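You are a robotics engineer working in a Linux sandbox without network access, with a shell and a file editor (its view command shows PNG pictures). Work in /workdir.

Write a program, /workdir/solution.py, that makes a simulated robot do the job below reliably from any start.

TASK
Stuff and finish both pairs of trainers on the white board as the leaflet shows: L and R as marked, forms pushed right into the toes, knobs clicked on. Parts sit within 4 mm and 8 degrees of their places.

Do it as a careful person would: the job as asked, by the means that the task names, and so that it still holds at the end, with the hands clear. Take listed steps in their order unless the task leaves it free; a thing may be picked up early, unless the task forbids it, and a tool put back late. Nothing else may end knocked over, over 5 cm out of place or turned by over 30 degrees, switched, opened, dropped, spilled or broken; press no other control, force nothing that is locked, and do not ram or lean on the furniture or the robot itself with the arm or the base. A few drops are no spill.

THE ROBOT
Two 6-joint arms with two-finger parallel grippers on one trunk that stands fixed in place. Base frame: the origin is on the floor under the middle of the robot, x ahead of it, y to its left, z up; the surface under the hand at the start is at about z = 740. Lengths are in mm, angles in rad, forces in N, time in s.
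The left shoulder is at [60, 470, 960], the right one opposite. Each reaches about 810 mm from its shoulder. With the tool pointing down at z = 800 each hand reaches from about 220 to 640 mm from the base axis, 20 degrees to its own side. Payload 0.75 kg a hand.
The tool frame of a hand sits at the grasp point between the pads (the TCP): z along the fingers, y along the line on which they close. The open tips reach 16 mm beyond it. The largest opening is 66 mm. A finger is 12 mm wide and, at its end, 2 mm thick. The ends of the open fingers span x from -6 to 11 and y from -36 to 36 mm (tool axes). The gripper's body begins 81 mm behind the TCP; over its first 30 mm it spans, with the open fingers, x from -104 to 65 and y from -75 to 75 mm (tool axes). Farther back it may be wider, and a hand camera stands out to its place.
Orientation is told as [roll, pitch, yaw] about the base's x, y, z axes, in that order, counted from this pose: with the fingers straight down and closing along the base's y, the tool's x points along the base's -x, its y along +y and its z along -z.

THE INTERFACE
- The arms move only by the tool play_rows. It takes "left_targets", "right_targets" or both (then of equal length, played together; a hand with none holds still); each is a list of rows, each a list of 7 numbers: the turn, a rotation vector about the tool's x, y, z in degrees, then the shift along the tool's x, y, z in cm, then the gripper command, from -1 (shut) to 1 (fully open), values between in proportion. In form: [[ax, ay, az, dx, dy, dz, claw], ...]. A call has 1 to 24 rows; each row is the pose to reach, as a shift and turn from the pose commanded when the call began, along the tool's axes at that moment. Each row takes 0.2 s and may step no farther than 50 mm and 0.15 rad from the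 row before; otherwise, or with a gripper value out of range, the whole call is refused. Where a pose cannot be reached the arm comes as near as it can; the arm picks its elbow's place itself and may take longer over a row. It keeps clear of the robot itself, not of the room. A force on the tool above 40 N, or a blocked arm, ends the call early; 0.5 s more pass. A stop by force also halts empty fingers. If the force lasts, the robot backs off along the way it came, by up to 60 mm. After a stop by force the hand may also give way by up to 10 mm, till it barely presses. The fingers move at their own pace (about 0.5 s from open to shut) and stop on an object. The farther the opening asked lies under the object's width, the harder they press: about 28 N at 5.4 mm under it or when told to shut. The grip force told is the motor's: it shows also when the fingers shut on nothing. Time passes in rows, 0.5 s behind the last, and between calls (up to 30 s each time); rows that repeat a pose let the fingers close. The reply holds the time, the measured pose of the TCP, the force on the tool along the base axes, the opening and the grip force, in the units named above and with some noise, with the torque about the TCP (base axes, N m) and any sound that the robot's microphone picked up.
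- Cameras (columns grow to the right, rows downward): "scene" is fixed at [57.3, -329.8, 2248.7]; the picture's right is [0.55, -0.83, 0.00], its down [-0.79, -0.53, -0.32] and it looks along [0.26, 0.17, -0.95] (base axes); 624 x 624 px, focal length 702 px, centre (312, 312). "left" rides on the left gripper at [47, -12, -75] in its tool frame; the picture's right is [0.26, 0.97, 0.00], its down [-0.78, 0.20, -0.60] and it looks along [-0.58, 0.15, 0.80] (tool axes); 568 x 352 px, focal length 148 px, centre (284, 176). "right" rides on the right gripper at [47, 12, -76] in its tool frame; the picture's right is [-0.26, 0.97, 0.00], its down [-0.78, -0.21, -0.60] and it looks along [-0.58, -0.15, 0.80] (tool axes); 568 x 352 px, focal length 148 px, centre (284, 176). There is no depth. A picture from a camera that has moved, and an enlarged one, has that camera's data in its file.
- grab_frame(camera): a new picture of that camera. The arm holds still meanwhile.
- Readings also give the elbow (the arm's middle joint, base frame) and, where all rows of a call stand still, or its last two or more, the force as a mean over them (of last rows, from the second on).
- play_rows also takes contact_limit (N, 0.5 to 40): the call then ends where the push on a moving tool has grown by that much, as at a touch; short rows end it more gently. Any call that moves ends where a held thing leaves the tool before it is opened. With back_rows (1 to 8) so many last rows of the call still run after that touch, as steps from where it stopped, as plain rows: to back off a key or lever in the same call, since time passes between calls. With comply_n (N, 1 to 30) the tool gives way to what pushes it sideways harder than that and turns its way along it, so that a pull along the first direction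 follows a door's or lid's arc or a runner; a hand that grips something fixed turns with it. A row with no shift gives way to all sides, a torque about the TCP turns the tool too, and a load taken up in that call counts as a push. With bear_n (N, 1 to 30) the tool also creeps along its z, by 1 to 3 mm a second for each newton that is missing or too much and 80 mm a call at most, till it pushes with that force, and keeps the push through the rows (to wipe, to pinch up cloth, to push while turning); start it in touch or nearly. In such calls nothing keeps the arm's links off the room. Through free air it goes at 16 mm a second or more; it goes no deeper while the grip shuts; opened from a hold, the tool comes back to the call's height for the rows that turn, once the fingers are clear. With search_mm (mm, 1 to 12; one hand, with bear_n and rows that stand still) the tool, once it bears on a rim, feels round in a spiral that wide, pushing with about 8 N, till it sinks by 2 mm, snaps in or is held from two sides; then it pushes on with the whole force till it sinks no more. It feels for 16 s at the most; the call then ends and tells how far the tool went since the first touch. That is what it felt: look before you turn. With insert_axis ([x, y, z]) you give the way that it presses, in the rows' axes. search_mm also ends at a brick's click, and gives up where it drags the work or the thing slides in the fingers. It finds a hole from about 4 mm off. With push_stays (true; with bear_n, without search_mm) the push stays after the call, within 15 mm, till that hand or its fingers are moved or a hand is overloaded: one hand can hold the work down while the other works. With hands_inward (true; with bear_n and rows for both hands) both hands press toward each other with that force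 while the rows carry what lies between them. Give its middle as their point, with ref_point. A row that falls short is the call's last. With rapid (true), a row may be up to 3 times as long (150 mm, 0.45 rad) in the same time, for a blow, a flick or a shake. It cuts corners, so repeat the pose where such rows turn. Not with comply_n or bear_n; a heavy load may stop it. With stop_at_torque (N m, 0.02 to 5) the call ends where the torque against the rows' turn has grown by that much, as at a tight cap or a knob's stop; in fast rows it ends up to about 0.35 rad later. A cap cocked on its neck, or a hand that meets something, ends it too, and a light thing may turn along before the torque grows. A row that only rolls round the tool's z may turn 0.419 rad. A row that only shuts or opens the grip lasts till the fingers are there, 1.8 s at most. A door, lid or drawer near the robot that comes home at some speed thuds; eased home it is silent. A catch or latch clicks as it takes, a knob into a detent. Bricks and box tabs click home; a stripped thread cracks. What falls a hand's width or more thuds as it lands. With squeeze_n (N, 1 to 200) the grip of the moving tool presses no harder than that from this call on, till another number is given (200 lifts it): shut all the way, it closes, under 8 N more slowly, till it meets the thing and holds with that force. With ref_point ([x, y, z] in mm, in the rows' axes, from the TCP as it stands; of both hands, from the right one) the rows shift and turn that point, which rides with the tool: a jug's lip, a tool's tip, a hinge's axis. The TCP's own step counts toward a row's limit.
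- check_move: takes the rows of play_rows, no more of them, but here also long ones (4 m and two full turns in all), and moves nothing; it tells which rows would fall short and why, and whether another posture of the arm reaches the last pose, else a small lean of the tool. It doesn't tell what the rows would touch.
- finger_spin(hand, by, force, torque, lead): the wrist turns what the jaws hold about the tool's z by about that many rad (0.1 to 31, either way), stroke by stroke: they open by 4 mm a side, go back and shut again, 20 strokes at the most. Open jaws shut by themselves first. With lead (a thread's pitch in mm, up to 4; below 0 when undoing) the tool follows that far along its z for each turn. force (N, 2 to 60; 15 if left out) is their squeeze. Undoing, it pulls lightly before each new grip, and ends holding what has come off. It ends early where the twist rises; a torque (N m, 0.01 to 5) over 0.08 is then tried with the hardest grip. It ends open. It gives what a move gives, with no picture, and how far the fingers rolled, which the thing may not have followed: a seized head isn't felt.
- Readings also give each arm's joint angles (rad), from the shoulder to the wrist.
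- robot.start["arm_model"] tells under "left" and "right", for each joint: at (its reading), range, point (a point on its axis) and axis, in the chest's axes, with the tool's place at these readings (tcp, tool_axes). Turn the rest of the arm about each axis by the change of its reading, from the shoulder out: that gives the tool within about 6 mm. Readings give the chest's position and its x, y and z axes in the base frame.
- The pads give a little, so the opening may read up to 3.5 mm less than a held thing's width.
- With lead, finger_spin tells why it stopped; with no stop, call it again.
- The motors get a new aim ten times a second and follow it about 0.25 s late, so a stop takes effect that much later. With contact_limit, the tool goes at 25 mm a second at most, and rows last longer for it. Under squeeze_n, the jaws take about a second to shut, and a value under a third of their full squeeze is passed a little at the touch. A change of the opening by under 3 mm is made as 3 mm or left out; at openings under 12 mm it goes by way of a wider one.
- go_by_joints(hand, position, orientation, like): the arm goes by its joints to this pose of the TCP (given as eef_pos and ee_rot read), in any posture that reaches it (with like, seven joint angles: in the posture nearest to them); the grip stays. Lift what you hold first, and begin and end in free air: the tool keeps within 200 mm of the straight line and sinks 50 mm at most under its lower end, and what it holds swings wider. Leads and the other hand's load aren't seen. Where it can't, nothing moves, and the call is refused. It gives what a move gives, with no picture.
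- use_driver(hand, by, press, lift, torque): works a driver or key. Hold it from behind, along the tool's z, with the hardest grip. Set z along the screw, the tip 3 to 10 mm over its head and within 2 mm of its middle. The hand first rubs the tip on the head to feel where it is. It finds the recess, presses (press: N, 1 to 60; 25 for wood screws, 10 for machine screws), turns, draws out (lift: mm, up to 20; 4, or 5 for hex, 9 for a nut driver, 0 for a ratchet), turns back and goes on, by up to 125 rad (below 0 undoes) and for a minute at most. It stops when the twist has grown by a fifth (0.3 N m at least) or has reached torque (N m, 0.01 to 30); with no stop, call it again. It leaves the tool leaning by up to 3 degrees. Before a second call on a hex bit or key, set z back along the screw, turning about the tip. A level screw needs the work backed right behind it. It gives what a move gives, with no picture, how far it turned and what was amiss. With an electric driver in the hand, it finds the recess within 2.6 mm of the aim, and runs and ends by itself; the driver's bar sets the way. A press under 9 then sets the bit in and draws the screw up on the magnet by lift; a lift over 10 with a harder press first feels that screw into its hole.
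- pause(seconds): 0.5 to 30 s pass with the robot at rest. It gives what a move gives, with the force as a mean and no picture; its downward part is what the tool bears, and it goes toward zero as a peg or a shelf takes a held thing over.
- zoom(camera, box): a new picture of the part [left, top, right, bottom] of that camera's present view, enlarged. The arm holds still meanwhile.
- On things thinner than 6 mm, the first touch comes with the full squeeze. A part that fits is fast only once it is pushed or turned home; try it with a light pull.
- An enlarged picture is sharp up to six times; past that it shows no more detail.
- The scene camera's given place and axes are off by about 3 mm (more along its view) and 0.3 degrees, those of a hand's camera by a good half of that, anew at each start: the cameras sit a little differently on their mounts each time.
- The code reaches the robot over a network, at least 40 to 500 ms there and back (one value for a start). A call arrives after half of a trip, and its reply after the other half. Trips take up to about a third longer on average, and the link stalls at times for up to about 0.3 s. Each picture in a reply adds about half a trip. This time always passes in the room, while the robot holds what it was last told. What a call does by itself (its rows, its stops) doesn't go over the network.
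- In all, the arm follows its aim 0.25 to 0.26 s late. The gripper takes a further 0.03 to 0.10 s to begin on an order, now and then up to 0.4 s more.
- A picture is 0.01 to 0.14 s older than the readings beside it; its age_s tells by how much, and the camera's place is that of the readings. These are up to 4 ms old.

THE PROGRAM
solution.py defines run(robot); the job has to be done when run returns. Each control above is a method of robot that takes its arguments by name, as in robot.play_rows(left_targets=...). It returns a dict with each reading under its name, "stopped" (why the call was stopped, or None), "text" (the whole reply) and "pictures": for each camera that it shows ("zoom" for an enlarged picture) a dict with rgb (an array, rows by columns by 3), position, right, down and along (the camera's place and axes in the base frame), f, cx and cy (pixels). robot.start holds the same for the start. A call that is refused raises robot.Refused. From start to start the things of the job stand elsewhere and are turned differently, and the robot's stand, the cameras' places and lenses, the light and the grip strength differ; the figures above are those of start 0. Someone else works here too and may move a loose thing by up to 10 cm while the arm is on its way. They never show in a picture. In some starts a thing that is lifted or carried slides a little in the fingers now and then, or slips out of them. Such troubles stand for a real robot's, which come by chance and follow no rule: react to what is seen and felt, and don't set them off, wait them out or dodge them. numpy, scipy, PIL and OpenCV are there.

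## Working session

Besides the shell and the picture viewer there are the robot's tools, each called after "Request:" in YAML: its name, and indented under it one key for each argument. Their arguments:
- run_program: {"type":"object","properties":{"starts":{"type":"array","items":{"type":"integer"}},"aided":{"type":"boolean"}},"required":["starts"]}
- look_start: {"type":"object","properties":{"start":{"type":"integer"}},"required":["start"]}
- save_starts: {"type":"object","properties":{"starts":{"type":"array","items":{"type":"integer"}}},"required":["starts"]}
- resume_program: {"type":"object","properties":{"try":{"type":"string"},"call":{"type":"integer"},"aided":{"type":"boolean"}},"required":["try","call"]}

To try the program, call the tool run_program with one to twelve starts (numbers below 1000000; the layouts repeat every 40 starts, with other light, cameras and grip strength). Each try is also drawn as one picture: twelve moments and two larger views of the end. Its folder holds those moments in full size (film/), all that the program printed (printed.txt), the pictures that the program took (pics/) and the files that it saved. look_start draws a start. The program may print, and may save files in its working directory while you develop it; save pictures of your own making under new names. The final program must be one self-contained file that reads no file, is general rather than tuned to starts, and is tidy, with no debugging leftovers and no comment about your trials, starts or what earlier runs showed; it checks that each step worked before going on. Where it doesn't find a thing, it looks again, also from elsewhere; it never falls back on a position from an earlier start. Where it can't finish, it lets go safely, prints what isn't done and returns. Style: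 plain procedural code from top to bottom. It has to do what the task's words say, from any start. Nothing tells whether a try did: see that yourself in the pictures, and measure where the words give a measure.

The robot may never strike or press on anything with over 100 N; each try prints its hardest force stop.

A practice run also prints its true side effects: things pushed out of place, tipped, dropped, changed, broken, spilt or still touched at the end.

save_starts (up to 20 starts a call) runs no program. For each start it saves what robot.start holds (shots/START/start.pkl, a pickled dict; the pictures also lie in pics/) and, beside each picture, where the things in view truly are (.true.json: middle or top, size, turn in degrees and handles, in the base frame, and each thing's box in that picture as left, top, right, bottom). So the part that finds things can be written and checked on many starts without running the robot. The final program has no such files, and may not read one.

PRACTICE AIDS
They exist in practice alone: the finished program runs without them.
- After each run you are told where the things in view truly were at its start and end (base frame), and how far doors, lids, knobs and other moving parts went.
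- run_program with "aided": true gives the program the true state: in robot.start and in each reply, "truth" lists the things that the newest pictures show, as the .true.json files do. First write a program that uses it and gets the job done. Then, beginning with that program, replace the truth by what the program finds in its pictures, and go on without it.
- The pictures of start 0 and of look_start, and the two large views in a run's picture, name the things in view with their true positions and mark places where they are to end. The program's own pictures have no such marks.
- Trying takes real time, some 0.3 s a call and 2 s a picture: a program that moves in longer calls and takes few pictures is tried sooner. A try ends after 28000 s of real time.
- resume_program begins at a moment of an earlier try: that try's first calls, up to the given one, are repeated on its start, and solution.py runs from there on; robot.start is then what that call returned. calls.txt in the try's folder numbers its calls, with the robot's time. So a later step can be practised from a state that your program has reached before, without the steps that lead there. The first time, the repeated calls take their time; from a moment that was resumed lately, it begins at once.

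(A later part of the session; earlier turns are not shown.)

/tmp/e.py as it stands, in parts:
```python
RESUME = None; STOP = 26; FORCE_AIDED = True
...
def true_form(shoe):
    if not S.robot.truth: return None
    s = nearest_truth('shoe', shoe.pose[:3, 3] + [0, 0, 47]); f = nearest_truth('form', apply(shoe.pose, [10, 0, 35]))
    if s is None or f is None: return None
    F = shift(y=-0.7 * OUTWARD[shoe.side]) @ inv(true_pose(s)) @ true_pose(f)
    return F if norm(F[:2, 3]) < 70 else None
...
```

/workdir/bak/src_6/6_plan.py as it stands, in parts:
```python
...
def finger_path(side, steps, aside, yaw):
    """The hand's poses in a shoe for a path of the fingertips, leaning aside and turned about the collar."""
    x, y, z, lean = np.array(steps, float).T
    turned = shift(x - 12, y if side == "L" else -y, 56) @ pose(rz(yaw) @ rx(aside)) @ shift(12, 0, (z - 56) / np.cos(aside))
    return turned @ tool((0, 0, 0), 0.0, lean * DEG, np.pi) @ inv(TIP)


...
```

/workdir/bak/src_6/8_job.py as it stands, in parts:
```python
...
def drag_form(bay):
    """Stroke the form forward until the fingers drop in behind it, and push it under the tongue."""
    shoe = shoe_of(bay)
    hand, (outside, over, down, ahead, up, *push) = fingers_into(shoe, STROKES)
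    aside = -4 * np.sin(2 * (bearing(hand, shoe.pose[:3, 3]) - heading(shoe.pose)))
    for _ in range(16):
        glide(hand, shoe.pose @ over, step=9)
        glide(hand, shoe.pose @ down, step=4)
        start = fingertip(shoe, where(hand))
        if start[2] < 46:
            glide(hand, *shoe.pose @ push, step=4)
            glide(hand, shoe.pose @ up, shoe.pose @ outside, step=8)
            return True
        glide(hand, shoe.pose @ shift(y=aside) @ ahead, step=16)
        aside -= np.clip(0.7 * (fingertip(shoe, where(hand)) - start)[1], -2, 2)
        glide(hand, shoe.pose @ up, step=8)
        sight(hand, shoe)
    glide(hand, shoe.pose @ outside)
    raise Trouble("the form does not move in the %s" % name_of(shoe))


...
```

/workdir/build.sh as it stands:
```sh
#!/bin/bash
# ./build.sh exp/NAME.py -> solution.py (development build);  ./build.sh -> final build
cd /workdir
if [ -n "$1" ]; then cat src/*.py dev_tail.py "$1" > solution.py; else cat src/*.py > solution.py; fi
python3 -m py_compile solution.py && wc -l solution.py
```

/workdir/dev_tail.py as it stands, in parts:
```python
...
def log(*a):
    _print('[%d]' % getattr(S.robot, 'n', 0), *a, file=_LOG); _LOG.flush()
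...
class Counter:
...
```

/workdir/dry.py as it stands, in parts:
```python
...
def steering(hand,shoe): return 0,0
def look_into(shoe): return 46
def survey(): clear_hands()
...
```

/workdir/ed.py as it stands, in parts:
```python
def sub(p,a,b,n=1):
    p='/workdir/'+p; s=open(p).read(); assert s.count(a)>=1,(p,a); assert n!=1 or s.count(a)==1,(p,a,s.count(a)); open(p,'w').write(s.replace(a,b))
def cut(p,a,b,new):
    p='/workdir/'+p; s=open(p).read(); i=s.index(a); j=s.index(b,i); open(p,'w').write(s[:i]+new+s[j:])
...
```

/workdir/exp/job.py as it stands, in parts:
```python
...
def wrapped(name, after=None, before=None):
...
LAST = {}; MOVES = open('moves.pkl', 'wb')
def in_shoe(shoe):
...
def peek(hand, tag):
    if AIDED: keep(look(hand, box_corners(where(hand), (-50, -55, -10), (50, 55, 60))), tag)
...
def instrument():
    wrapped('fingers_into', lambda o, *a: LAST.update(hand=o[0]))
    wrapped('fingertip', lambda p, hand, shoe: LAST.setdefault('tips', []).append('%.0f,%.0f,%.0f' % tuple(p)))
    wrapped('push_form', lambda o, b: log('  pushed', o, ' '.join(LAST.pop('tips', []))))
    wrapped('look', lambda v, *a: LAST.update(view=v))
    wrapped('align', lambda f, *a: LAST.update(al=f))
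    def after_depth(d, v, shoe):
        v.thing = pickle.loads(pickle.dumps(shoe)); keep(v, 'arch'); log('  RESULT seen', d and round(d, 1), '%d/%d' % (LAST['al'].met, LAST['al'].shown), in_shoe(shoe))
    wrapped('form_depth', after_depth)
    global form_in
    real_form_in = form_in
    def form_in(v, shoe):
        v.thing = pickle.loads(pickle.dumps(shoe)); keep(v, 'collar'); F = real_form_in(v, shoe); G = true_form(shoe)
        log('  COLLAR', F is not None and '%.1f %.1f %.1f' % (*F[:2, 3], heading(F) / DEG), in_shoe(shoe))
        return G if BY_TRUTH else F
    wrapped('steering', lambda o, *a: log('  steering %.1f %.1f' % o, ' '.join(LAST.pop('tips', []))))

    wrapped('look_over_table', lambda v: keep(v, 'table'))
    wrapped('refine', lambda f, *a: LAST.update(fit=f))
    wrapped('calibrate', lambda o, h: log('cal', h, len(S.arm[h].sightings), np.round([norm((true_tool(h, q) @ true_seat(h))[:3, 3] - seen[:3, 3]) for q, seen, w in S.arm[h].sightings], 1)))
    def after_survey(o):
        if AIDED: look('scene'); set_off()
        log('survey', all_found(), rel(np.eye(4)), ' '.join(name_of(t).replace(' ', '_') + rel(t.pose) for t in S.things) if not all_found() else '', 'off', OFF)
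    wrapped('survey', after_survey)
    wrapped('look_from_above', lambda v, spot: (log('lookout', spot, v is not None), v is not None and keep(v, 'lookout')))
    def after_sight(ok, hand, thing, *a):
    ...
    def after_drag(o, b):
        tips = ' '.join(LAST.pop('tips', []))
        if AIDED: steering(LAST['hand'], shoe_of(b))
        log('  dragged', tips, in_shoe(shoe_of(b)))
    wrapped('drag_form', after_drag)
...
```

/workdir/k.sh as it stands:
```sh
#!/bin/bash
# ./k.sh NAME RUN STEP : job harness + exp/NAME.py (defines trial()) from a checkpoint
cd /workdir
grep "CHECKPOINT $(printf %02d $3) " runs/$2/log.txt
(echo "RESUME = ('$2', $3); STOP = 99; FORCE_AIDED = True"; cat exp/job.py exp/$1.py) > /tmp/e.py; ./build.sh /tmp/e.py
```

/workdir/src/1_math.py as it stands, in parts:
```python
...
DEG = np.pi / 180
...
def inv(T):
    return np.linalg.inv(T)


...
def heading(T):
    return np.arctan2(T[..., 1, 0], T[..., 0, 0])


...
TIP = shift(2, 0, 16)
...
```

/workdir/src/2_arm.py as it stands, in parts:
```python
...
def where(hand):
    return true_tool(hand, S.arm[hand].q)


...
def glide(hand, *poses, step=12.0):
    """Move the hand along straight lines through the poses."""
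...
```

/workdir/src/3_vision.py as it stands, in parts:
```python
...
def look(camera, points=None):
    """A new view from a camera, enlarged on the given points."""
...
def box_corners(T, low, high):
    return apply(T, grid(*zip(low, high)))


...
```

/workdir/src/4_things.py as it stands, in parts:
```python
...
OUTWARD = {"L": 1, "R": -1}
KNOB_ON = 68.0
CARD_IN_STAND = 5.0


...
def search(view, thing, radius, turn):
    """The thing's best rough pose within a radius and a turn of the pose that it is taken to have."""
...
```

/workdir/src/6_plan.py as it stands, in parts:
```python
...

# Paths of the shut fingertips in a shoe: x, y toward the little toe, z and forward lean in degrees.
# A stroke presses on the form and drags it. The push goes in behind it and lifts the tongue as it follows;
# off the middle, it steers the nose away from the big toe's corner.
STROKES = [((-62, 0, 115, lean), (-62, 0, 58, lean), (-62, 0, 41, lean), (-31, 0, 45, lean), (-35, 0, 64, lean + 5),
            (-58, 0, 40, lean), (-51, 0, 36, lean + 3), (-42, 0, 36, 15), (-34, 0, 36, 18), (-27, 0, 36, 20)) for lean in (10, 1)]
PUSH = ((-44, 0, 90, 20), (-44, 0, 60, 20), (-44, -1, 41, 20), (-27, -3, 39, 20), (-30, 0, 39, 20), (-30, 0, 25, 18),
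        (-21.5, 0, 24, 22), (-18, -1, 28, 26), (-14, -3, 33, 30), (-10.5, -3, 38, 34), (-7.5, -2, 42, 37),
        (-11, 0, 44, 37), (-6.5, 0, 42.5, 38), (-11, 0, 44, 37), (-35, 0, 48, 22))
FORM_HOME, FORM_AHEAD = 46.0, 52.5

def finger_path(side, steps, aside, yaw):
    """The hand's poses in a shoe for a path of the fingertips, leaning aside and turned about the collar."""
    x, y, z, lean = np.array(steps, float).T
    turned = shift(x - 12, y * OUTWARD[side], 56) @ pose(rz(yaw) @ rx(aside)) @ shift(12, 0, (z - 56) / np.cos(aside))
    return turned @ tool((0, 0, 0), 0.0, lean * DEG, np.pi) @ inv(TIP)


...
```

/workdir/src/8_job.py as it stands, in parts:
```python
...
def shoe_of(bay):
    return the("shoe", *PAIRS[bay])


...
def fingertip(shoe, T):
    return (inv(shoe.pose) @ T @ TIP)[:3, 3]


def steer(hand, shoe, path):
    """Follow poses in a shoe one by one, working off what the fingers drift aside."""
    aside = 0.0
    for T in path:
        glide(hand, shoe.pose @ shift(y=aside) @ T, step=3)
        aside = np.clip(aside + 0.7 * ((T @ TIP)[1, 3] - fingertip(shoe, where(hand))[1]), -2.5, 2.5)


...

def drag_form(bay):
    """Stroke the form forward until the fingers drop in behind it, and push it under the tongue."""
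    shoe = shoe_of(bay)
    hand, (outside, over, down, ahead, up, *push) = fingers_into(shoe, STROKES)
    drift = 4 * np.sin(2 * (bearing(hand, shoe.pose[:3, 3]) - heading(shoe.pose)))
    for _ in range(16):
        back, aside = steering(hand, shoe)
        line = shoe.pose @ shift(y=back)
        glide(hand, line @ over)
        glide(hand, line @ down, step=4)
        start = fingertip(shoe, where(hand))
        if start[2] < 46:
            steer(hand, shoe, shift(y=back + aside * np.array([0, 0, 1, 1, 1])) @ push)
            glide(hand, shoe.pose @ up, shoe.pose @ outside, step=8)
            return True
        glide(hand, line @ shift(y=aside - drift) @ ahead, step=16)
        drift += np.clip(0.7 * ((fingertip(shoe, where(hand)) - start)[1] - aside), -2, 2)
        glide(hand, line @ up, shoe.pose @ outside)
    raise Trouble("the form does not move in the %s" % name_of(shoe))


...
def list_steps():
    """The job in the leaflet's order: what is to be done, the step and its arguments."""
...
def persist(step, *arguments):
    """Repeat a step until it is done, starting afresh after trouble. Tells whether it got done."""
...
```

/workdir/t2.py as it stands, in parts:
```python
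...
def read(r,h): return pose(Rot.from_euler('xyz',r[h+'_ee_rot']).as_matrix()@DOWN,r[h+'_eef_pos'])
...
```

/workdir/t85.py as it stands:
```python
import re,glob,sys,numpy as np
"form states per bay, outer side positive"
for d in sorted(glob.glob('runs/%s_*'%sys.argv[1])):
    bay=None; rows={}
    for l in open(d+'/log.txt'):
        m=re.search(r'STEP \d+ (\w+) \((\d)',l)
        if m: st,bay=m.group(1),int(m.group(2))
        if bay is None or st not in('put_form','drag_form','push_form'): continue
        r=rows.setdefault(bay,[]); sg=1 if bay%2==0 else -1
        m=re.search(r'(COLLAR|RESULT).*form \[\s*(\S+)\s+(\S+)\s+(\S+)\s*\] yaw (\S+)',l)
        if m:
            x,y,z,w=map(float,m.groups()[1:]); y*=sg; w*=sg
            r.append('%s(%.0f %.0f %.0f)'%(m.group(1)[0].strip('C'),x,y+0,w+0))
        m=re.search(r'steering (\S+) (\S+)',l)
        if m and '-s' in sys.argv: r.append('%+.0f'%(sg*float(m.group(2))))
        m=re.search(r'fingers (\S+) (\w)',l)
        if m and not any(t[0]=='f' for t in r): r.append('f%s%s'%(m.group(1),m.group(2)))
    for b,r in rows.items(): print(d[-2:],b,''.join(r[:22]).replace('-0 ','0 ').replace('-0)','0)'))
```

```bash
cd /workdir; python3 t85.py 067 -s | cut -c1-250
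```

```text
41 0 f0.0l(-38 0 -1)-2(-34 -2 -1)-3(-27 -3 0)-2(-20 -2 0)-2(-13 -1 0)-3(-5 0 2)-2(16 -2 0)-5(28 -1 1)-4R(47 -2 0)
41 1 f0.0l(-39 0 0)-1(-37 0 0)-1(-33 2 0)-0(-28 1 1)+0(-21 2 1)+1(-15 1 0)-1(-9 1 1)-1(5 1 0)-3(28 1 0)-3R(47 2 0)
41 2 f0.0r(-37 0 -1)-2(-32 -1 0)-2(-27 1 -1)-2(-20 1 0)-1(-13 0 -1)-3(-3 0 -2)-6(28 1 1)-1R(46 1 1)
41 3 f0.0r(-36 0 -3)-4(-28 -2 -2)-4(-23 -2 -3)-5(-17 -1 -2)-5(-8 -2 -1)-6(15 -1 4)-1(30 -1 3)-2R(47 -1 0)
46 0 f0.0l(-38 -1 0)-1(-33 -1 0)-1(-27 -2 0)-2(-20 -1 0)-2(-13 -2 1)-2(1 -1 2)-2(30 -3 3)-2R(48 -1 0)
46 1 f2.2l(-36 1 5)+5(-33 -1 5)+4(-28 -1 5)+4(-23 0 5)+4(-15 1 5)+4(-9 1 5)+4(-2 0 4)+1(16 2 6)+6(26 3 6)+6(27 3 6)+6(27 3 6)
48 0 f0.0l(-40 -1 0)-2(-35 -1 0)-2(-25 -2 0)-2(-19 -1 -1)-3(-10 -1 1)-3(7 -1 2)-3(30 -2 3)-2R(47 0 1)
48 1 f0.0l(-38 0 -1)-2(-35 0 0)-1(-29 2 0)-0(-24 2 0)-0(-16 0 1)-0(-9 0 0)-3(10 1 2)+0(28 2 2)+1R(46 0 3)
48 2 f0.0r(-39 0 0)-1(-36 0 1)+0(-27 2 1)+1(-21 2 0)-0(-13 0 1)-1(-2 1 0)-2(31 4 0)+1R(47 1 1)
48 3 f0.0r(-38 1 0)-1(-32 -1 0)-2(-25 -2 0)-2(-18 -2 0)-2(-11 -2 0)-4(6 -2 0)-5(30 -3 2)-3R(49 -1 -3)
49 0 f0.0l(-39 -1 -1)-3(-34 -2 -1)-3(-30 -1 -1)-3(-23 -1 0)-2(-17 -2 0)-2(-7 0 1)-3(13 -3 3)-2(28 -4 3)-2R(48 -3 0)
49 1 f0.0r(-36 1 5)+5(-32 0 5)+5(-25 -1 5)+4(-17 -1 5)+4(-12 -1 6)+4(3 -1 5)+1(31 -3 6)+2R(47 -1 2)
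49 2 f0.0r(-38 0 0)-1(-33 2 0)-0(-26 1 0)-1(-20 1 0)-1(-14 1 0)-2(-4 0 -1)-5(18 -2 0)-5(30 -1 2)-3R(47 -1 -1)
49 3 f0.0r(-39 0 -2)-4(-32 -2 -1)-3(-27 -1 -1)-3(-20 -1 -1)-3(-12 -1 0)-4(-3 -2 1)-4(30 -5 1)-4R(47 -4 -3)
50 0 f0.0l(-38 -1 0)-1(-30 -2 0)-2(-21 -2 0)-2(-12 -2 0)-4(1 -2 2)-3(30 -3 3)-2R(48 -2 0)
50 1 f0.0l(-38 0 -3)-5(-32 0 -3)-5(-26 0 -3)-5(-16 0 -3)-5(-9 0 -2)-5(14 1 1)-1(29 1 1)-1R(46 1 2)
50 2 f0.0l(-40 -1 -1)-3(-34 -3 -1)-3(-28 -2 0)-2(-21 -1 0)-2(-15 -1 -1)-4(-4 -2 1)-4(17 -1 2)-3(31 0 3)-1R(47 -1 1)
50 3 f0.0r(-33 1 1)+0(-25 -1 0)-2(-19 -1 0)-2(-10 -1 1)-3(6 0 5)+2(30 0 6)+3R(45 2 -1)
52 0 f0.0l(-39 0 1)+0(-34 -1 1)-0(-28 -2 1)-0(-21 -1 -1)-3(-13 -1 -1)-4(-1 -2 1)-4(28 -4 0)-5R(48 -4 -2)
52 1 f0.0l(-39 -1 0)-2(-35 1 0)-1(-33 1 0)-1(-25 1 0)-0(-18 1 1)+0(-10 0 0)-3(1 0 0)-3(28 0 1)-2R(46 1 -1)
52 2 f0.0r(-35 -1 3)+2(-28 -3 3)+2(-20 -2 3)+2(-14 -2 4)+2(-2 -1 4)-0(30 0 5)+2R(47 0 2)
52 3 f0.4r(-38 -2 -2)-4(-35 -2 -2)-4(-27 -1 -2)-4(-22 0 -2)-3(-15 -2 -3)-6(-2 -2 0)-5(30 -3 3)-2R(45 -2 2)
53 0 f0.0l(-38 -2 0)-2(-34 -3 0)-2(-30 -2 -1)-3(-23 -2 -1)-3(-13 -1 0)-3(3 -2 1)-4(29 -4 1)-4R(48 -2 -5)
53 1 f0.0l
54 0 f0.0l(-39 -1 -1)-3(-34 -1 -1)-3(-24 -2 0)-2(-19 -2 0)-2(-15 0 -1)-4(-4 -2 1)-4(30 -4 2)-3R(48 -3 -3)
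54 1 f2.0l(-37 0 3)+2(-31 0 3)+2(-25 1 3)+3(-22 0 3)+3(-14 1 3)+2(-7 0 2)-1(5 0 2)-1(27 1 2)+0(27 1 2)+0(27 1 2)+0(27 1 3)
56 0 f0.0l(-36 -2 -2)-4(-32 -3 -1)-3(-26 -2 -1)-3(-19 -1 0)-2(-12 -2 1)-2(7 -2 1)-4(30 -3 2)-3R(48 -2 0)
56 1 f1.5l(-38 -1 3)+2(-32 0 3)+2(-27 0 2)+1(-20 0 2)+1(-13 1 2)+1(-9 0 2)-0(-1 1 2)+0(3 0 10)+6(8 1 13)+6(12 3 16)+6(16 3 16)
57 0 f0.0l(-38 0 1)+0(-32 -1 1)-0(-23 -2 1)-0(-17 -2 2)+0(-8 -2 1)-3(19 -2 4)-1(30 -1 5)+1R(47 -1 2)
57 1 f0.0l(-38 0 0)-1(-30 1 0)-1(-22 1 0)-1(-13 0 0)-2(-1 0 0)-3(30 2 1)+0R(47 -1 2)
57 2 f0.0r(-38 -1 -2)-4(-36 -1 -1)-3(-30 -2 -1)-3(-26 -2 0)-2(-19 -1 0)-2(-13 -1 1)-2(-4 -1 3)-1(30 -1 4)-1R(47 -1 1)R(47 -1 1)
57 3 f0.0r(-39 0 -1)-2(-37 -1 -1)-3(-32 -2 -1)-3(-28 -1 -1)-3(-22 -1 -1)-3(-15 -1 0)-3(-7 -1 0)-5(15 0 4)+0(27 0 4)+1(28 0 4)+1(27 0 4)
```

```bash
cd /workdir; cat src/3_vision.py
```

```text
# ---------------------------------------------------------------- pictures

LIGHT, RED, WARM, BLUE = range(4)
PLATE = (176.0, 841.0)


def camera_pose(picture):
    R = np.array([picture["right"], picture["down"], picture["along"]], float).T
    return pose(Rotation.from_matrix(R).as_matrix(), picture["position"])


def make_view(picture, place):
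    """A picture with its camera's true pose and the colour channels in which edges are sought."""
    rgb = np.asarray(picture["rgb"]).astype(np.float32)
    r, g, b = np.moveaxis(cv2.GaussianBlur(rgb, (0, 0), 0.8), 2, 0)
    return SimpleNamespace(rgb=rgb, place=place, f=picture["f"], centre=np.array([picture["cx"], picture["cy"]]) - 0.5,
                           size=np.array(rgb.shape[1::-1]), channels=np.stack([b, r - g, r - b, b - g]),
                           free=np.ones(rgb.shape[:2], bool), blurred={})


def pixels(view, points):
    """Where points of the base frame show in a view, and how far ahead of it they are."""
    P = apply(inv(view.place), points)
    return view.f * P[..., :2] / np.maximum(P[..., 2:], 1e-3) + view.centre, P[..., 2]


def in_view(view, uv, depth):
    u, v = np.moveaxis(np.clip(uv, 0, view.size - 1).astype(int), -1, 0)
    return (depth > 15) & (uv > 2).all(-1) & (uv < view.size - 3).all(-1) & view.free[v, u]


def sample(channels, which, uv):
    height, width = channels.shape[1:]
    u, v = np.clip(uv[..., 0], 0, width - 1), np.clip(uv[..., 1], 0, height - 1) + height * which
    return cv2.remap(channels.reshape(-1, width), u.astype(np.float32), v.astype(np.float32), cv2.INTER_LINEAR)


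def from_above(view, frame, half, grain):
    """The view laid flat on the plane of a frame: colours, where they are valid, and each cell's place."""
    x, y = np.meshgrid(np.arange(half[0], -half[0] - 1e-6, -grain), np.arange(half[1], -half[1] - 1e-6, -grain),
                       indexing="ij")
    points = apply(frame, np.stack([x, y, 0 * x], -1))
    uv, depth = pixels(view, points)
    valid = in_view(view, uv, depth)
    uv = np.clip(uv, -1, view.size).astype(np.float32)
    return cv2.remap(view.rgb, uv[..., 0], uv[..., 1], cv2.INTER_LINEAR), valid, points


def zoom_box(whole, points):
    """The box of a camera's view that holds the points, or None if they are not in it."""
    uv, depth = pixels(whole, points)
    if (depth < 15).all():
        return None
    uv = np.clip(uv[depth >= 15], 0, whole.size)
    half = np.clip(np.max(np.ptp(uv, axis=0) / whole.size), 1 / 6, 1) * whole.size / 2
    middle = np.clip((uv.min(0) + uv.max(0)) / 2, half, whole.size - half)
    return [int(round(v)) for v in np.r_[middle - half, middle + half]]


FINGER = np.array([[x, y, z] for z, xs, thick in ((17, (-3, 10), 3.5), (-50, (-27, 35), 33))
                   for x in xs for y in (-1, thick)], float)


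def hide(view, points):
    """Mark what lies behind the hull of the points as not seen."""
    hull = cv2.convexHull(np.clip(pixels(view, points)[0], -2e4, 2e4).astype(np.int32))
    view.free &= cv2.fillConvexPoly(np.zeros(view.free.shape, np.uint8), hull, 1) == 0


def mask_fingers(view, width):
    for side in (1, -1):
        hide(view, apply(view.hand, (FINGER + [0, width / 2, 0]) * [1, side, 1]))


def mask_arms(view):
    cube = grid((-1, 1), (-1, 1), (-1, 1))
    hide(view, grid((0, PLATE[0]), (-590, 590), PLATE[1:]))
    for hand, arm in S.arm.items():
        joints = [shoulder(hand) - [0, 0, 150], shoulder(hand), elbow(hand, arm.q), apply(arm.read, [0, 0, -HAND])]
        for a, b, girth in zip(joints, joints[1:], (70, 45, 35)):
            hide(view, np.vstack([a + girth * cube, b + girth * cube]))
        hide(view, apply(arm.read, np.vstack([grid((-105, 60), (-75, 75), (-75, -140)), grid([0], (-36, 36), (16, -200))])))


def look(camera, points=None):
    """A new view from a camera, enlarged on the given points."""
    whole = S.whole[camera]
    whole.place = S.scene_place if camera == "scene" else where(camera) @ true_seat(camera)
    box = None if points is None else zoom_box(whole, points)
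    if box is None or box[2] - box[0] > 0.95 * whole.size[0]:
        picture = S.robot.grab_frame(camera=camera)["pictures"][camera]
    else:
        picture = S.robot.zoom(camera=camera, box=box)["pictures"]["zoom"]
    view = make_view(picture, whole.place)
    if camera != "scene":
        view.q, view.hand = S.arm[camera].q, where(camera)
        mask_fingers(view, S.arm[camera].width)
    return view


def look_over_table():
    """One fine view of the table, pieced together from evenly exposed enlargements of the scene camera."""
    whole = look("scene")
    uv = pixels(whole, apply(S.board, grid(np.arange(-240, 300, 20), np.arange(-620, 621, 20), (0, 90))))[0]
    rgb, tile = np.zeros((*3 * whole.size[::-1], 3), np.float32), whole.size // 3
    for cell in grid(range(3), range(3)):
        if (uv // tile == cell).all(1).sum() > 3:
            box, (left, top) = np.r_[cell * tile, cell * tile + tile], cell * whole.size
            part = S.robot.zoom(camera="scene", box=box.tolist())["pictures"]["zoom"]["rgb"]
            gain = whole.rgb[box[1]:box[3], box[0]:box[2]].mean((0, 1)) / np.mean(part, (0, 1))
            rgb[top:top + whole.size[1], left:left + whole.size[0]] = gain * part
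    cx, cy = 3 * (whole.centre + 0.5)
    view = make_view(dict(rgb=rgb, f=3 * whole.f, cx=cx, cy=cy), whole.place)
    view.free = rgb.any(2)
    mask_arms(view)
    return view


# ---------------------------------------------------------------- edge models
# An edge is a row: point, tangent, channel. The channel grows toward the tangent's right.

def chain(points, step=4.0, channel=LIGHT):
    rows = []
    points = np.asarray(points, float)
        length = norm(b - a)
        n = max(1, round(length / step))
        rows += [np.r_[a + (b - a) * (i + 0.5) / n, (b - a) / length, channel] for i in range(n)]
    return np.array(rows)


def polygon(xy, z, step=4.0, sign=1, channel=LIGHT):
    """A level polygon whose channel is lower inside (sign 1) or higher inside (sign -1)."""
    P = np.c_[xy, np.full(len(xy), z)]
    if sign * np.cross(P, np.roll(P, -1, 0))[:, 2].sum() < 0:
        P = P[::-1]
    return chain(np.vstack([P, P[:1]]), step, channel)


def circle(centre, radius, n=24, sign=1, channel=LIGHT):
    a = sign * np.arange(n) * 2 * np.pi / n
    c, s, zero = np.cos(a), np.sin(a), np.zeros(n)
    return np.c_[centre + radius * np.c_[c, s, zero], -sign * s, sign * c, zero, zero + channel]


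def rectangle(x, y, half_x, half_y):
    return np.array([[-1, -1], [1, -1], [1, 1], [-1, 1]]) * [half_x, half_y] + [x, y]


def moved(T, edges):
    return np.c_[apply(T, edges[:, :3]), edges[:, 3:6] @ T[:3, :3].T, edges[:, 6]]


def project_edges(view, edges):
    uv, depth = pixels(view, edges[:, :3])
    t = pixels(view, edges[:, :3] + 0.2 * edges[:, 3:6])[0] - uv
    t /= norm(t)[:, None] + 1e-9
    return uv, np.c_[t[:, 1], -t[:, 0]] * -1, in_view(view, uv, depth)


def find_edges(view, edges, reach):
    """For each model edge, the nearest strong step in the picture along its normal."""
    uv, n, visible = project_edges(view, edges)
    s = np.arange(-reach - 1, reach + 1.01, 0.5)
    profile = sample(view.channels, edges[:, 6:], uv[:, None] + s[:, None] * n[:, None])
    g, s = profile[:, 2:] - profile[:, :-2], s[1:-1]
    i, j = np.clip(np.argmax(g * np.exp(-0.5 * (s / reach) ** 2), 1), 1, len(s) - 2), np.arange(len(edges))
    a, b, c = g[j, i - 1], g[j, i], g[j, i + 1]
    offset = s[i] + 0.5 * np.clip(0.5 * (a - c) / np.minimum(a - 2 * b + c, -1e-6), -1, 1)
    weight = np.clip(b / 10, 0, 1) * (b > 1.8) * (b >= a) * (b >= c) * visible
    return uv + offset[:, None] * n, n, weight, visible


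def align(views, model, start, doubt, reaches=(10, 6, 4, 3, 2, 2), centre=None):
    """Refine the pose of a model on the edges in the views.

    model(view, pose) gives edges in the thing's frame; doubt is how far the start may be off
    (three turns about centre, three shifts). Gives the pose, the number of edges that were met,
    their share of those in view, and the information matrix.
    """
    centre = start[:3, 3] if centre is None else centre
    d, prior = np.zeros(6), np.diag(np.asarray(doubt, float) ** -2)
    for reach in reaches:
        T = nudge(d, centre) @ start
        shapes = [model(view, T) for view in views]
        hits = [find_edges(view, moved(T, edges), reach) for view, edges in zip(views, shapes)]
        scale = 0.25 * reach
        for _ in range(3):
            T = nudge(d, centre) @ start
            info, pull, met, shown = np.zeros((6, 6)), np.zeros(6), 0, 0
            for view, edges, (uv, n, weight, visible) in zip(views, shapes, hits):
                P = apply(T, edges[:, :3])
                now, depth = pixels(view, P)
                miss = np.sum((uv - now) * n, 1) * visible
                G = np.c_[view.f * n, -np.sum(n * (now - view.centre), 1)] / np.maximum(depth, 15)[:, None]
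                G = G @ view.place[:3, :3].T * visible[:, None]
                J = np.c_[np.cross(P - centre - d[3:], G), G]
                k = weight / (1 + (miss / scale) ** 2) / max(1, scale) ** 2
                info, pull = info + J.T @ (J * k[:, None]), pull + J.T @ (k * miss)
                met, shown = met + np.sum((weight > 0) & (abs(miss) < 0.6 * reach)), shown + visible.sum()
            d = d + np.linalg.solve(info + prior, pull - prior @ d)
    return SimpleNamespace(pose=nudge(d, centre) @ start, met=met, shown=shown, share=met / max(shown, 1), info=info)


def rate(view, edges, poses, blur):
    """How well the edges lie on steps in the picture, at each of the poses."""
    if blur not in view.blurred:
        view.blurred[blur] = np.stack([cv2.GaussianBlur(c, (0, 0), blur) for c in view.channels])
    uv, depth = pixels(view, apply_each(poses, edges[:, :3]))
    t = pixels(view, apply_each(poses, edges[:, :3] + 0.2 * edges[:, 3:6]))[0] - uv
    n = np.stack([-t[..., 1], t[..., 0]], -1) * blur / (norm(t)[..., None] + 1e-9)
    step = sample(view.blurred[blur], edges[:, 6], uv + n) - sample(view.blurred[blur], edges[:, 6], uv - n)
    return (np.clip(step, -10, 25) * in_view(view, uv, depth)).mean(1)


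# ---------------------------------------------------------------- the board

FLOOR, TOP = 9.0, 17.0
BAY_FLOOR, BOARD_TOP = 8.0, 16.0
BAY_Y = (150.0, 50.0, -50.0, -150.0)
SLOT, SLOT_TOP, PEG_TOP = 119.0, 31.0, 36.0
PEGS = {"black": (-110.0, 100.0), "orange": (-110.0, -100.0)}
GLYPH = {"L": [np.array([[17.3, 12], [-17.3, 12], [-17.3, -13.7], [-11.9, -13.7], [-11.9, 5], [17.3, 5]])],
         "R": [np.array([[16.6, 14.2], [-16.7, 14.2], [-16.7, 7.4], [-3.9, 7.4], [-3.9, -1], [-16.7, -8.9],
                         [-16.7, -16.3], [-3, -7.5], [-0.7, -11.5], [3.8, -14.5], [8.9, -14.7], [13.3, -12.5],
                         [15.6, -9], [16.6, -4.6]]),
               np.array([[11.3, 7.5], [11.3, -2.8], [10.9, -5.4], [8.7, -7.7], [4.2, -7.7], [2.4, -6.3],
                         [1.3, -4.3], [1.3, 7.5]])]}


def letter(name, x, y, z, scale, step=4.0):
    return np.vstack([polygon(xy * scale + [x, y], z, step, 1 - 2 * i) for i, xy in enumerate(GLYPH[name])])


def board_edges():
    parts = []
    for name, y in zip("LRLR", BAY_Y):
        parts += [polygon(rectangle(-34, y, 25, 15), FLOOR, 5), letter(name, 41, y, FLOOR + 0.2, 1),
                  letter(name, -116.1, y, TOP + 0.1, 0.5, 3)]
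    for s in (1, -1):
        parts += [chain([[128.1 * s, 190 * s, TOP], [128.1 * s, -190 * s, TOP]], 8),
                  chain([[-116 * s, 202.1 * s, TOP], [116 * s, 202.1 * s, TOP]], 8)]
    return np.vstack(parts)


BOARD = board_edges()


def spot_board(view):
    """The board's rough pose, by matching a drawing of it to the view laid flat."""
    grain = 2.5
    drawing = np.ones((int(250 / grain), int(396 / grain), 3), np.float32)
    for i, (name, y) in enumerate(zip("LRLR", BAY_Y)):
        shapes = [(rectangle(-34, y, 25, 15), (0.85, 0.35, 0.15) if i > 1 else (0.2, 0.2, 0.2)),
                  (GLYPH[name][0] + [41, y], (0.2, 0.2, 0.2))]
        for xy, colour in shapes:
            cells = (np.array(drawing.shape[1::-1]) - 1) / 2 - xy[:, ::-1] / grain
            cv2.fillPoly(drawing, [np.round(cells).astype(np.int32)], colour)
    found = []
    for yaw in np.arange(-12, 13, 3) * DEG:
        rgb, _, points = from_above(view, flat(520, 0, yaw, TABLE + FLOOR), (350, 500), grain)
        score = cv2.matchTemplate(rgb, drawing, cv2.TM_CCOEFF_NORMED)
        i, j = np.unravel_index(score.argmax(), score.shape)
        found.append((score.max(), *points[i + len(drawing) // 2, j + drawing.shape[1] // 2, :2], yaw))
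    return flat(*max(found)[1:])


def box_corners(T, low, high):
    return apply(T, grid(*zip(low, high)))


def find_board():
    """Fix the board's pose and correct the scene camera's place on it."""
    rough = spot_board(look("scene"))
    view = look("scene", box_corners(rough, (-150, -220, 0), (150, 220, 20)))
    fit = align([view], lambda *_: BOARD, rough, [0.004, 0.004, 0.05, 8, 8, 4], (14, 10, 6, 4, 3, 2, 2))
    if fit.met < 250 or fit.share < 0.55:
        return False
    S.board = flat(*fit.pose[:2, 3], heading(fit.pose))
    S.scene_place = S.board @ inv(fit.pose) @ S.scene_place
    return True


def sight_board(hand, view, span):
    """Locate the hand's camera on the board, seeking over span rad, and refit the arm's errors."""
    eye, start = view.place[:3, 3], S.board
    if span:
        steps = np.arange(-span, span + 1e-6, 0.014)
        turns = grid(steps, steps, steps[::2]) @ view.place[:3, :3].T
        poses = np.array([nudge(np.r_[w, 0, 0, 0], eye) @ start for w in turns])
        start = poses[rate(view, BOARD[::3], poses, 3).argmax()]
    fit = align([view], lambda *_: BOARD, start, [0.05] * 3 + [15] * 3, (14, 10, 6, 4, 3, 2, 2), eye)
    if fit.met < 110 or fit.share < 0.6:
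        return False
    spread = np.linalg.inv(fit.info) * 0.3 + np.diag([0.0012] * 3 + [0.3] * 3) ** 2
    S.arm[hand].sightings.append((view.q, S.board @ inv(fit.pose) @ view.place, np.linalg.inv(np.linalg.cholesky(spread))))
    fit_errors(hand)
    return True


def start_cameras():
    pictures = S.robot.start["pictures"]
    S.whole = {name: make_view(pictures[name], camera_pose(pictures[name])) for name in ("scene", *SIDE)}
    S.scene_place = S.whole["scene"].place
```

```bash
cd /workdir; cp -r src bak/src_7_steer; cp bak/src_6/* src/
python3 - <<'E'
exec(open('/workdir/ed.py').read())
sub(T,'KNOB_ON = 68.0\n','KNOB_ON = 68.0\nOUTWARD = {"L": 1, "R": -1}\n')
sub(P,'y if side == "L" else -y','y * OUTWARD[side]')
p='/workdir/exp/job.py'
s=open(p).read()
a=s.index("    global form_in\n"); b=s.index("    wrapped('look_over_table'")
s=s[:a]+s[b:]
s=s.replace("        if AIDED: steering(LAST['hand'], shoe_of(b))\n","        if AIDED: peek(LAST['hand'], 'collar')\n").replace("log('  dragged', tips, in_shoe(shoe_of(b)))","log('  dragged', tips, 'COLLAR', in_shoe(shoe_of(b)))")
open(p,'w').write(s)
E
grep -n "dragged\|pushed" runs/066_start52/log.txt | cut -c1-420; grep -n "dragged\|pushed" runs/066_start46/log.txt | cut -c1-420; cat ed.py; ls runs/066_start52 | head -80 | tr '\n' ' '
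```

```text
78:[272]   dragged -62,-2,51 -31,2,47 -61,-1,51 -30,-2,49 -61,-2,51 -31,-2,51 -61,-2,50 -33,-2,51 -62,-2,49 -32,-2,51 -61,0,44 shoe (9.9 146.6 8.0 @1.6) tilt 0 form [28.9 -2.7 35. ] yaw 1 tilt 0
87:[292]   pushed True -45,-1,41 -29,0,26 -22,-0,25 -19,-1,28 -15,-3,32 -12,-3,38 -10,-2,42 -12,1,44 -6,-1,44 -6,-1,44
118:[374]   dragged -62,-2,50 -31,4,46 -63,0,50 -32,-0,48 -63,0,50 -32,-1,50 -62,-1,51 -34,-2,51 -63,-0,51 -34,-1,51 -62,0,43 shoe (9.1 46.6 8.0 @0.6) tilt 0 form [27.9 -2.8 35. ] yaw -1 tilt 0
127:[394]   pushed True -45,2,42 -30,1,25 -23,-0,25 -19,0,27 -16,2,33 -12,3,38 -10,2,41 -11,1,45 -7,-1,43 -8,-1,43
176:[486]   dragged -62,-1,51 -34,1,48 -64,-0,50 -34,-4,50 -63,-1,50 -40,-2,51 -64,-1,50 -36,0,51 -63,1,50 -37,-3,51 -61,-0,44 shoe (-62.7 -314.9 0.0 @93.6) tilt 0 form [28.9 -2.7 35. ] yaw 1 tilt 0
185:[506]   pushed False -45,0,41 -31,-2,26 -23,-1,25 -19,-1,28 -15,-3,33 -13,-3,38 -10,-2,42 -13,2,44 -9,-2,43 -9,-2,43
192:[527]   pushed True -43,0,41 -31,0,25 -23,1,24 -19,-2,29 -15,-4,33 -12,-3,38 -9,-3,42 -12,-0,44 -6,1,43 -6,1,43
223:[612]   dragged -60,2,51 -33,-2,48 -60,3,51 -32,-0,48 -61,3,51 -33,4,50 -60,3,51 -34,5,51 -61,3,51 -34,2,51 -62,1,49 -33,3,51 -61,3,46 -32,-3,45 -61,3,45 shoe (8.6 -147.4 8.0 @-2.4) tilt 0 form [26.9  4.6 35. ] yaw 4 tilt 0
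232:[632]   pushed True -45,5,41 -30,7,30 -25,9,31 -22,9,34 -19,9,37 -15,7,40 -11,5,42 -12,1,43 -9,5,43 -10,9,43
84:[320]   dragged -60,-1,51 -31,2,47 -62,-1,50 -32,-3,51 -62,-1,51 -32,-1,51 -62,0,50 -32,-2,51 -61,-0,43 shoe (11.7 147.8 8.0 @0.9) tilt 0 form [27.  -3.2 35. ] yaw 2 tilt 0
93:[340]   pushed True -45,1,40 -30,1,25 -21,0,25 -18,-1,28 -14,-3,32 -10,-2,37 -7,-3,41 -12,-1,43 -9,1,40 -9,2,40
125:[432]   dragged -57,-6,51 -32,-1,49 -60,-2,51 -31,-6,50 -61,-3,51 -34,-5,49 -60,-5,46 -35,-4,47 -59,-6,46 -35,-5,47 -60,-6,47 -34,-4,48 -60,-5,48 -33,-4,47 -59,-6,46 -31,-3,46 -59,-5,47 -31,-3,45 -58,-6,46 shoe (9.5 54.9 8.0 @-1.1) tilt 0 form [21.  -0.9 35. ] yaw -13 tilt 0
134:[452]   pushed False -44,-2,42 -28,-6,28 -22,-7,28 -19,-5,31 -16,0,35 -12,-0,39 -9,-0,42 -10,-2,44 -9,-2,43 -9,-2,43
141:[473]   pushed True -44,1,43 -29,-4,26 -22,-5,26 -18,-2,30 -15,-0,34 -12,1,38 -9,1,42 -11,1,43 -5,-2,42 -4,-0,42
190:[573]   dragged -62,-4,51 -30,-0,47 -61,-4,51 -32,-3,49 -64,-2,50 -36,-5,51 -63,-3,51 -39,-5,51 -63,-4,50 -37,-3,51 -61,-3,44 shoe (-59.3 -315.0 0.0 @94.9) tilt 0 form [29.2  0.8 35. ] yaw 4 tilt 0
199:[593]   pushed True -45,-1,42 -30,-2,28 -22,0,25 -19,-2,29 -15,-3,33 -12,-3,38 -9,-3,42 -11,-0,43 -8,-1,44 -8,-1,44
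230:[682]   dragged -60,1,51 -30,-1,48 -62,1,51 -32,2,51 -60,1,51 -32,2,52 -62,-0,51 -33,-1,52 -61,2,46 shoe (11.1 -148.2 8.0 @-1.1) tilt 0 form [28.   2.2 35. ] yaw -1 tilt 0
239:[702]   pushed True -43,-2,42 -30,-4,26 -23,-1,26 -20,0,29 -16,1,33 -11,-1,37 -8,-1,40 -11,-4,42 -6,-2,43 -7,-4,43
def sub(p,a,b,n=1):
    p='/workdir/'+p; s=open(p).read(); assert s.count(a)>=1,(p,a); assert n!=1 or s.count(a)==1,(p,a,s.count(a)); open(p,'w').write(s.replace(a,b))
def cut(p,a,b,new):
    p='/workdir/'+p; s=open(p).read(); i=s.index(a); j=s.index(b,i); open(p,'w').write(s[:i]+new+s[j:])
A,V,T,R,P,G,J=['src/%s.py'%n for n in ('2_arm','3_vision','4_things','5_room','6_plan','7_go','8_job')]
calls.txt ck_01.pkl ck_02.pkl ck_03.pkl ck_04.pkl ck_05.pkl ck_06.pkl ck_07.pkl ck_08.pkl ck_09.pkl ck_10.pkl ck_11.pkl ck_12.pkl ck_13.pkl ck_14.pkl ck_15.pkl ck_16.pkl ck_17.pkl ck_18.pkl ck_19.pkl ck_20.pkl ck_21.pkl ck_22.pkl ck_23.pkl ck_24.pkl ck_25.pkl ck_26.pkl ck_27.pkl ck_28.pkl ck_29.pkl ck_30.pkl ck_31.pkl ck_32.pkl ck_33.pkl ck_34.pkl ck_35.pkl ck_36.pkl ck_37.pkl ck_38.pkl ck_39.pkl ck_40.pkl ck_41.pkl film film.png log.txt moves.pkl pics printed.txt solution.py v0045_table.pkl v0048_sight_shoe.pkl v0055_held.pkl v0070_sight_shoe.pkl v0080_held.pkl v0092_sight_shoe.pkl v0104_sight_shoe.pkl v0106_sight_shoe.pkl v0116_held.pkl v0129_sight_shoe.pkl v0137_held.pkl v0148_sight_shoe.pkl v0150_sight_shoe.pkl v0159_held.pkl v0170_sight_shoe.pkl v0174_sight_shoe.pkl v0181_held.pkl v0188_sight_shoe.pkl v0196_held.pkl v0207_sight_shoe.pkl v0224_sight_shoe.pkl v0229_sight_form.pkl v0237_held.pkl v0241_after.pkl v0243_sight_shoe.pkl v0248_sight_shoe.pkl v0253_sight_shoe.pkl v0258_sight_shoe.pkl v0263_sight_shoe.pkl v0268_sight_shoe.pkl v0274_sight_shoe.pkl 
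```

```bash
cd /workdir; grep -A1 "COLLAR" runs/067_start46/log.txt | grep -v "^--" | sed -n 14,40p | cut -c1-150; cat > t86.py <<'E'
import re,glob,numpy as np,collections
rows=[]
for d in sorted(glob.glob('runs/067_*')):
    x=None; prev=None
    for l in open(d+'/log.txt'):
        if 'STEP' in l: x=prev=None
        m=re.search(r'COLLAR.*form \[\s*(\S+)\s+(\S+)\s+(\S+)\s*\] yaw (\S+)',l)
        if m: prev,x=x,float(m.group(1))
        m=re.search(r'steering \S+ \S+ (\S+),(\S+),(\S+)',l)
        if m and prev is not None: rows.append((prev,float(m.group(3)),d[-2:]))
t=collections.defaultdict(list)
for x,z,d in rows: t[int(x//3*3)].append(int(z))
for k in sorted(t): print(k,sorted(collections.Counter(t[k]).items()))
E
python3 t86.py
```

```text
[241]   steering -5.9 -1.7 
[302]   COLLAR False shoe (4.5 50.8 8.0 @0.9) tilt 0 form [-36.   -0.7  35. ] yaw -5 tilt 0
[302]   steering 1.6 -4.9 
[308]   COLLAR False shoe (5.5 49.8 8.0 @1.9) tilt 0 form [-33.    0.9  35. ] yaw -5 tilt 0
[308]   steering 3.4 -4.3 -59,-1,51 -31,-1,48
[314]   COLLAR False shoe (5.5 49.8 8.0 @1.9) tilt 0 form [-28.    0.7  35. ] yaw -5 tilt 0
[314]   steering 3.6 -4.3 -59,1,51 -32,-2,49
[320]   COLLAR False shoe (6.5 49.8 8.0 @1.9) tilt 0 form [-23.    0.5  35. ] yaw -5 tilt 0
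[320]   steering 3.9 -4.4 -58,-0,52 -31,-5,50
[326]   COLLAR False shoe (6.5 49.8 8.0 @1.9) tilt 0 form [-15.1  -0.8  35. ] yaw -5 tilt 0
[326]   steering 3.3 -4.4 -58,1,52 -33,-4,51
[332]   COLLAR False shoe (10.5 47.8 8.0 @2.9) tilt 0 form [-9.1 -0.8 35. ] yaw -5 tilt 0
[332]   steering 3.6 -3.7 -56,0,51 -33,-5,52
[338]   COLLAR False shoe (11.5 46.8 8.0 @2.9) tilt 0 form [-2.  -0.2 35. ] yaw -4 tilt 0
[338]   steering 3.4 -1.2 -59,3,51 -33,-4,52
[344]   COLLAR False shoe (11.5 46.8 8.0 @2.9) tilt 0 form [15.9 -2.1 35. ] yaw -6 tilt 0
[344]   steering 3.2 -6.0 -59,0,50 -33,1,51
[350]   COLLAR False shoe (11.5 46.8 8.0 @2.9) tilt 0 form [25.9 -2.7 35. ] yaw -6 tilt 0
[350]   steering 2.7 -6.0 -59,0,50 -31,1,44
[356]   COLLAR False shoe (11.5 46.8 8.0 @2.9) tilt 0 form [26.9 -2.7 35. ] yaw -6 tilt 0
[356]   steering 2.6 -6.0 -59,-1,49 -31,-2,44
[362]   COLLAR False shoe (11.5 46.8 8.0 @2.9) tilt 0 form [26.9 -2.7 35. ] yaw -6 tilt 0
[362]   steering 2.6 -6.0 -59,-0,50 -31,-5,44
[368]   COLLAR False shoe (11.5 46.8 8.0 @2.9) tilt 0 form [27.9 -2.8 35. ] yaw -6 tilt 0
[368]   steering 2.6 -6.0 -59,-1,50 -31,-6,45
[374]   COLLAR False shoe (11.5 47.8 8.0 @2.9) tilt 0 form [26.8 -3.7 35. ] yaw -6 tilt 0
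[374]   steering 1.6 -6.0 -59,-1,50 -31,-6,45
-42 [(51, 2)]
-39 [(50, 1), (51, 20), (52, 3), (54, 1)]
-36 [(50, 1), (51, 14), (52, 1), (53, 1), (54, 2)]
-33 [(50, 2), (51, 9), (52, 1), (54, 2)]
-30 [(50, 1), (51, 11), (52, 2)]
-27 [(50, 2), (51, 10), (52, 2), (54, 2)]
-24 [(50, 1), (51, 8), (52, 2)]
-21 [(51, 17), (54, 1)]
-18 [(50, 3), (51, 6)]
-15 [(50, 6), (51, 10)]
-12 [(50, 7), (51, 3)]
-9 [(49, 1), (50, 5), (51, 1), (53, 1)]
-6 [(49, 3)]
-3 [(49, 1), (50, 1)]
3 [(48, 1), (49, 1)]
6 [(49, 1)]
12 [(49, 1)]
15 [(48, 1), (49, 2), (50, 5), (51, 1)]
18 [(49, 3), (50, 9), (51, 1), (53, 1)]
21 [(49, 8), (50, 10), (51, 7)]
24 [(48, 3), (49, 33), (50, 33), (51, 2)]
27 [(46, 3), (47, 5), (48, 22), (49, 33), (50, 24), (51, 11)]
30 [(50, 1)]
```

```bash
cd /workdir; python3 - <<'E'
exec(open('/workdir/ed.py').read())
cut(P,'# Paths of the shut fingertips','FORM_HOME, FORM_AHEAD','''# Paths of the shut fingertips in a shoe: x, y toward the little toe, z and forward lean in degrees.
# A stroke presses on the form and drags it. The push goes in behind it and lifts the tongue as it follows.
# Both bear toward the little toe, whose wall guides the form to the middle.
STROKES = [((-55, 0, 125, lean), (-59, 0, 58, lean), (-59, 0, 41, lean), (-30, 1, 45, lean), (-35, 0, 64, lean + 5),
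            (-56, 0, 40, lean), (-49, 0, 37, lean + 3), (-42, 1, 36, 15), (-34, 2, 36, 18), (-27, 3, 36, 20)) for lean in (10, 1)]
PUSH = ((-44, 0, 90, 20), (-44, 0, 60, 20), (-44, 0, 41, 20), (-27, 1, 39, 20), (-32, 0, 39, 20), (-32, 0, 25, 18),
        (-21.5, 0, 24, 22), (-18, 0.5, 28, 26), (-14, 1, 33, 30), (-10.5, 1.5, 38, 34), (-7.5, 2, 42, 37),
        (-11, 1, 44, 37), (-6.5, 1.5, 42.5, 38), (-11, 0, 44, 37), (-35, 0, 48, 22))
''')
sub(J,'''        if start[2] < 46:
            glide(hand, *shoe.pose @ push, step=4)
''','''        if start[2] < 47:
            steer(hand, shoe, push)
''')
sub(J,"aside -= np.clip(0.7 * (fingertip(shoe, where(hand)) - start)[1], -2, 2)","aside -= np.clip(0.7 * ((fingertip(shoe, where(hand)) - start)[1] - OUTWARD[shoe.side]), -2, 2)")
# steer before drag_form
s=open('/workdir/'+J).read()
i=s.index('def steer(');j=s.index('def look_into(')
st=s[i:j]; s=s[:i]+s[j:]
k=s.index('def drag_form('); s=s[:k]+st+s[k:]
open('/workdir/'+J,'w').write(s)
E
cat > exp/f40.py <<'E'
# drag + push with the form's true state after each glide
def trial():
    steps = list_steps(); i = RESUME[1]; bay = steps[i][2]; shoe = shoe_of(bay); sg = OUTWARD[shoe.side]
    real = glide
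    def g(hand, *poses, **k):
        real(hand, *poses, **k)
        p = (inv(shoe.pose) @ where(hand) @ TIP)[:3, 3]
        if p[2] < 54 and k.get('step', 12) in (3, 16):
            look(hand, box_corners(shoe.pose, (-90, -40, 0), (60, 40, 70))); F = true_form(shoe)
            log('G tip %.0f %.1f %.0f' % (p[0], sg * p[1], p[2]), F is not None and 'form %.1f %.1f %.0f' % (F[0, 3], sg * F[1, 3], sg * heading(F) / DEG))
    globals()['glide'] = g
    while steps[i][1].__name__ != 'seat_shoe':
        persist(*steps[i][1:]); i += 1
E
./k.sh f40 066_start52 8
```

```text
[241] CHECKPOINT 08 call 241 clock 401.1
2208 solution.py
```

Request:
resume_program:
  try: "066_start52"
  call: 241
  aided: true

```text
start 52: the program ran to its end; ended at 492 s after 80 calls; force stops 0; side effects: none; picture: runs/068_start52/film.png
truly, at the start (base frame, mm): small black trainer middle [624.0, -252.0, 787.0], turned 73.0 degrees; small shoe form middle [473.0, 474.0, 756.0], turned -6.0 degrees; small black trainer middle [673.0, 539.0, 787.0], turned 171.0 degrees; small shoe form middle [485.0, 340.0, 756.0], turned 164.0 degrees; small orange trainer middle [691.0, 354.0, 787.0], turned -91.0 degrees; small shoe form middle [411.0, -201.0, 756.0], turned -8.0 degrees; small orange trainer middle [672.0, -402.0, 787.0], turned 85.0 degrees; small shoe form middle [426.0, -367.0, 756.0], turned -20.0 degrees; black size ring middle [396.0, -8.0, 747.0], turned 170.0 degrees; orange size ring middle [408.0, 47.0, 747.0], turned 18.0 degrees; yellow lot card middle [414.0, -74.0, 782.0], turned 24.0 degrees; lacing knob middle [413.0, 285.0, 746.0], turned -83.0 degrees; lacing knob middle [396.0, 181.0, 746.0], turned 112.0 degrees; lacing knob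 middle [383.0, 101.0, 746.0], turned -58.0 degrees; lacing knob middle [440.0, 105.0, 746.0], turned 22.0 degrees; card stand middle [414.0, -74.0, 749.0], turned 24.0 degrees
truly, at the end (base frame, mm): small black trainer middle [598.0, 212.0, 795.0], turned -88.0 degrees; small shoe form middle [473.0, 474.0, 756.0], turned -6.0 degrees; small black trainer middle [589.0, 115.0, 795.0], turned -90.0 degrees; small shoe form middle [646.0, 212.0, 783.0], turned -90.0 degrees; small orange trainer middle [589.0, 16.0, 795.0], turned -90.0 degrees; small shoe form middle [411.0, -201.0, 756.0], turned -8.0 degrees; small orange trainer middle [591.0, -85.0, 795.0], turned -91.0 degrees; small shoe form middle [426.0, -367.0, 756.0], turned -20.0 degrees; black size ring middle [396.0, -8.0, 747.0], turned 170.0 degrees; orange size ring middle [408.0, 47.0, 747.0], turned 18.0 degrees; yellow lot card middle [414.0, -74.0, 782.0], turned 24.0 degrees; lacing knob middle [413.0, 285.0, 746.0], turned -83.0 degrees; lacing knob middle [396.0, 181.0, 746.0], turned 112.0 degrees; lacing knob middle [383.0, 101.0, 746.0], turned -58.0 degrees; lacing knob middle [440.0, 105.0, 746.0], turned 22.0 degrees; small black left trainer tongue middle [600.0, 213.0, 813.0], turned to 2.5 degrees (shut -40.0, open 75.0)
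truly, parts that move: small orange left trainer tongue turns from -40 (shut) to 75 (open) degrees: 0 at the start, 0 to 0.3 on the way, 0.3 at the end; small black left trainer tongue turns from -40 (shut) to 75 (open) degrees: 0 at the start, -0.2 to 53.1 on the way, 2.5 at the end; small black right trainer tongue turns from -40 (shut) to 75 (open) degrees: 0 at the start, 0 to 0.5 on the way, 0.5 at the end; small orange right trainer tongue turns from -40 (shut) to 75 (open) degrees: 0 at the start, 0 to 0.5 on the way, 0.4 at the end
```

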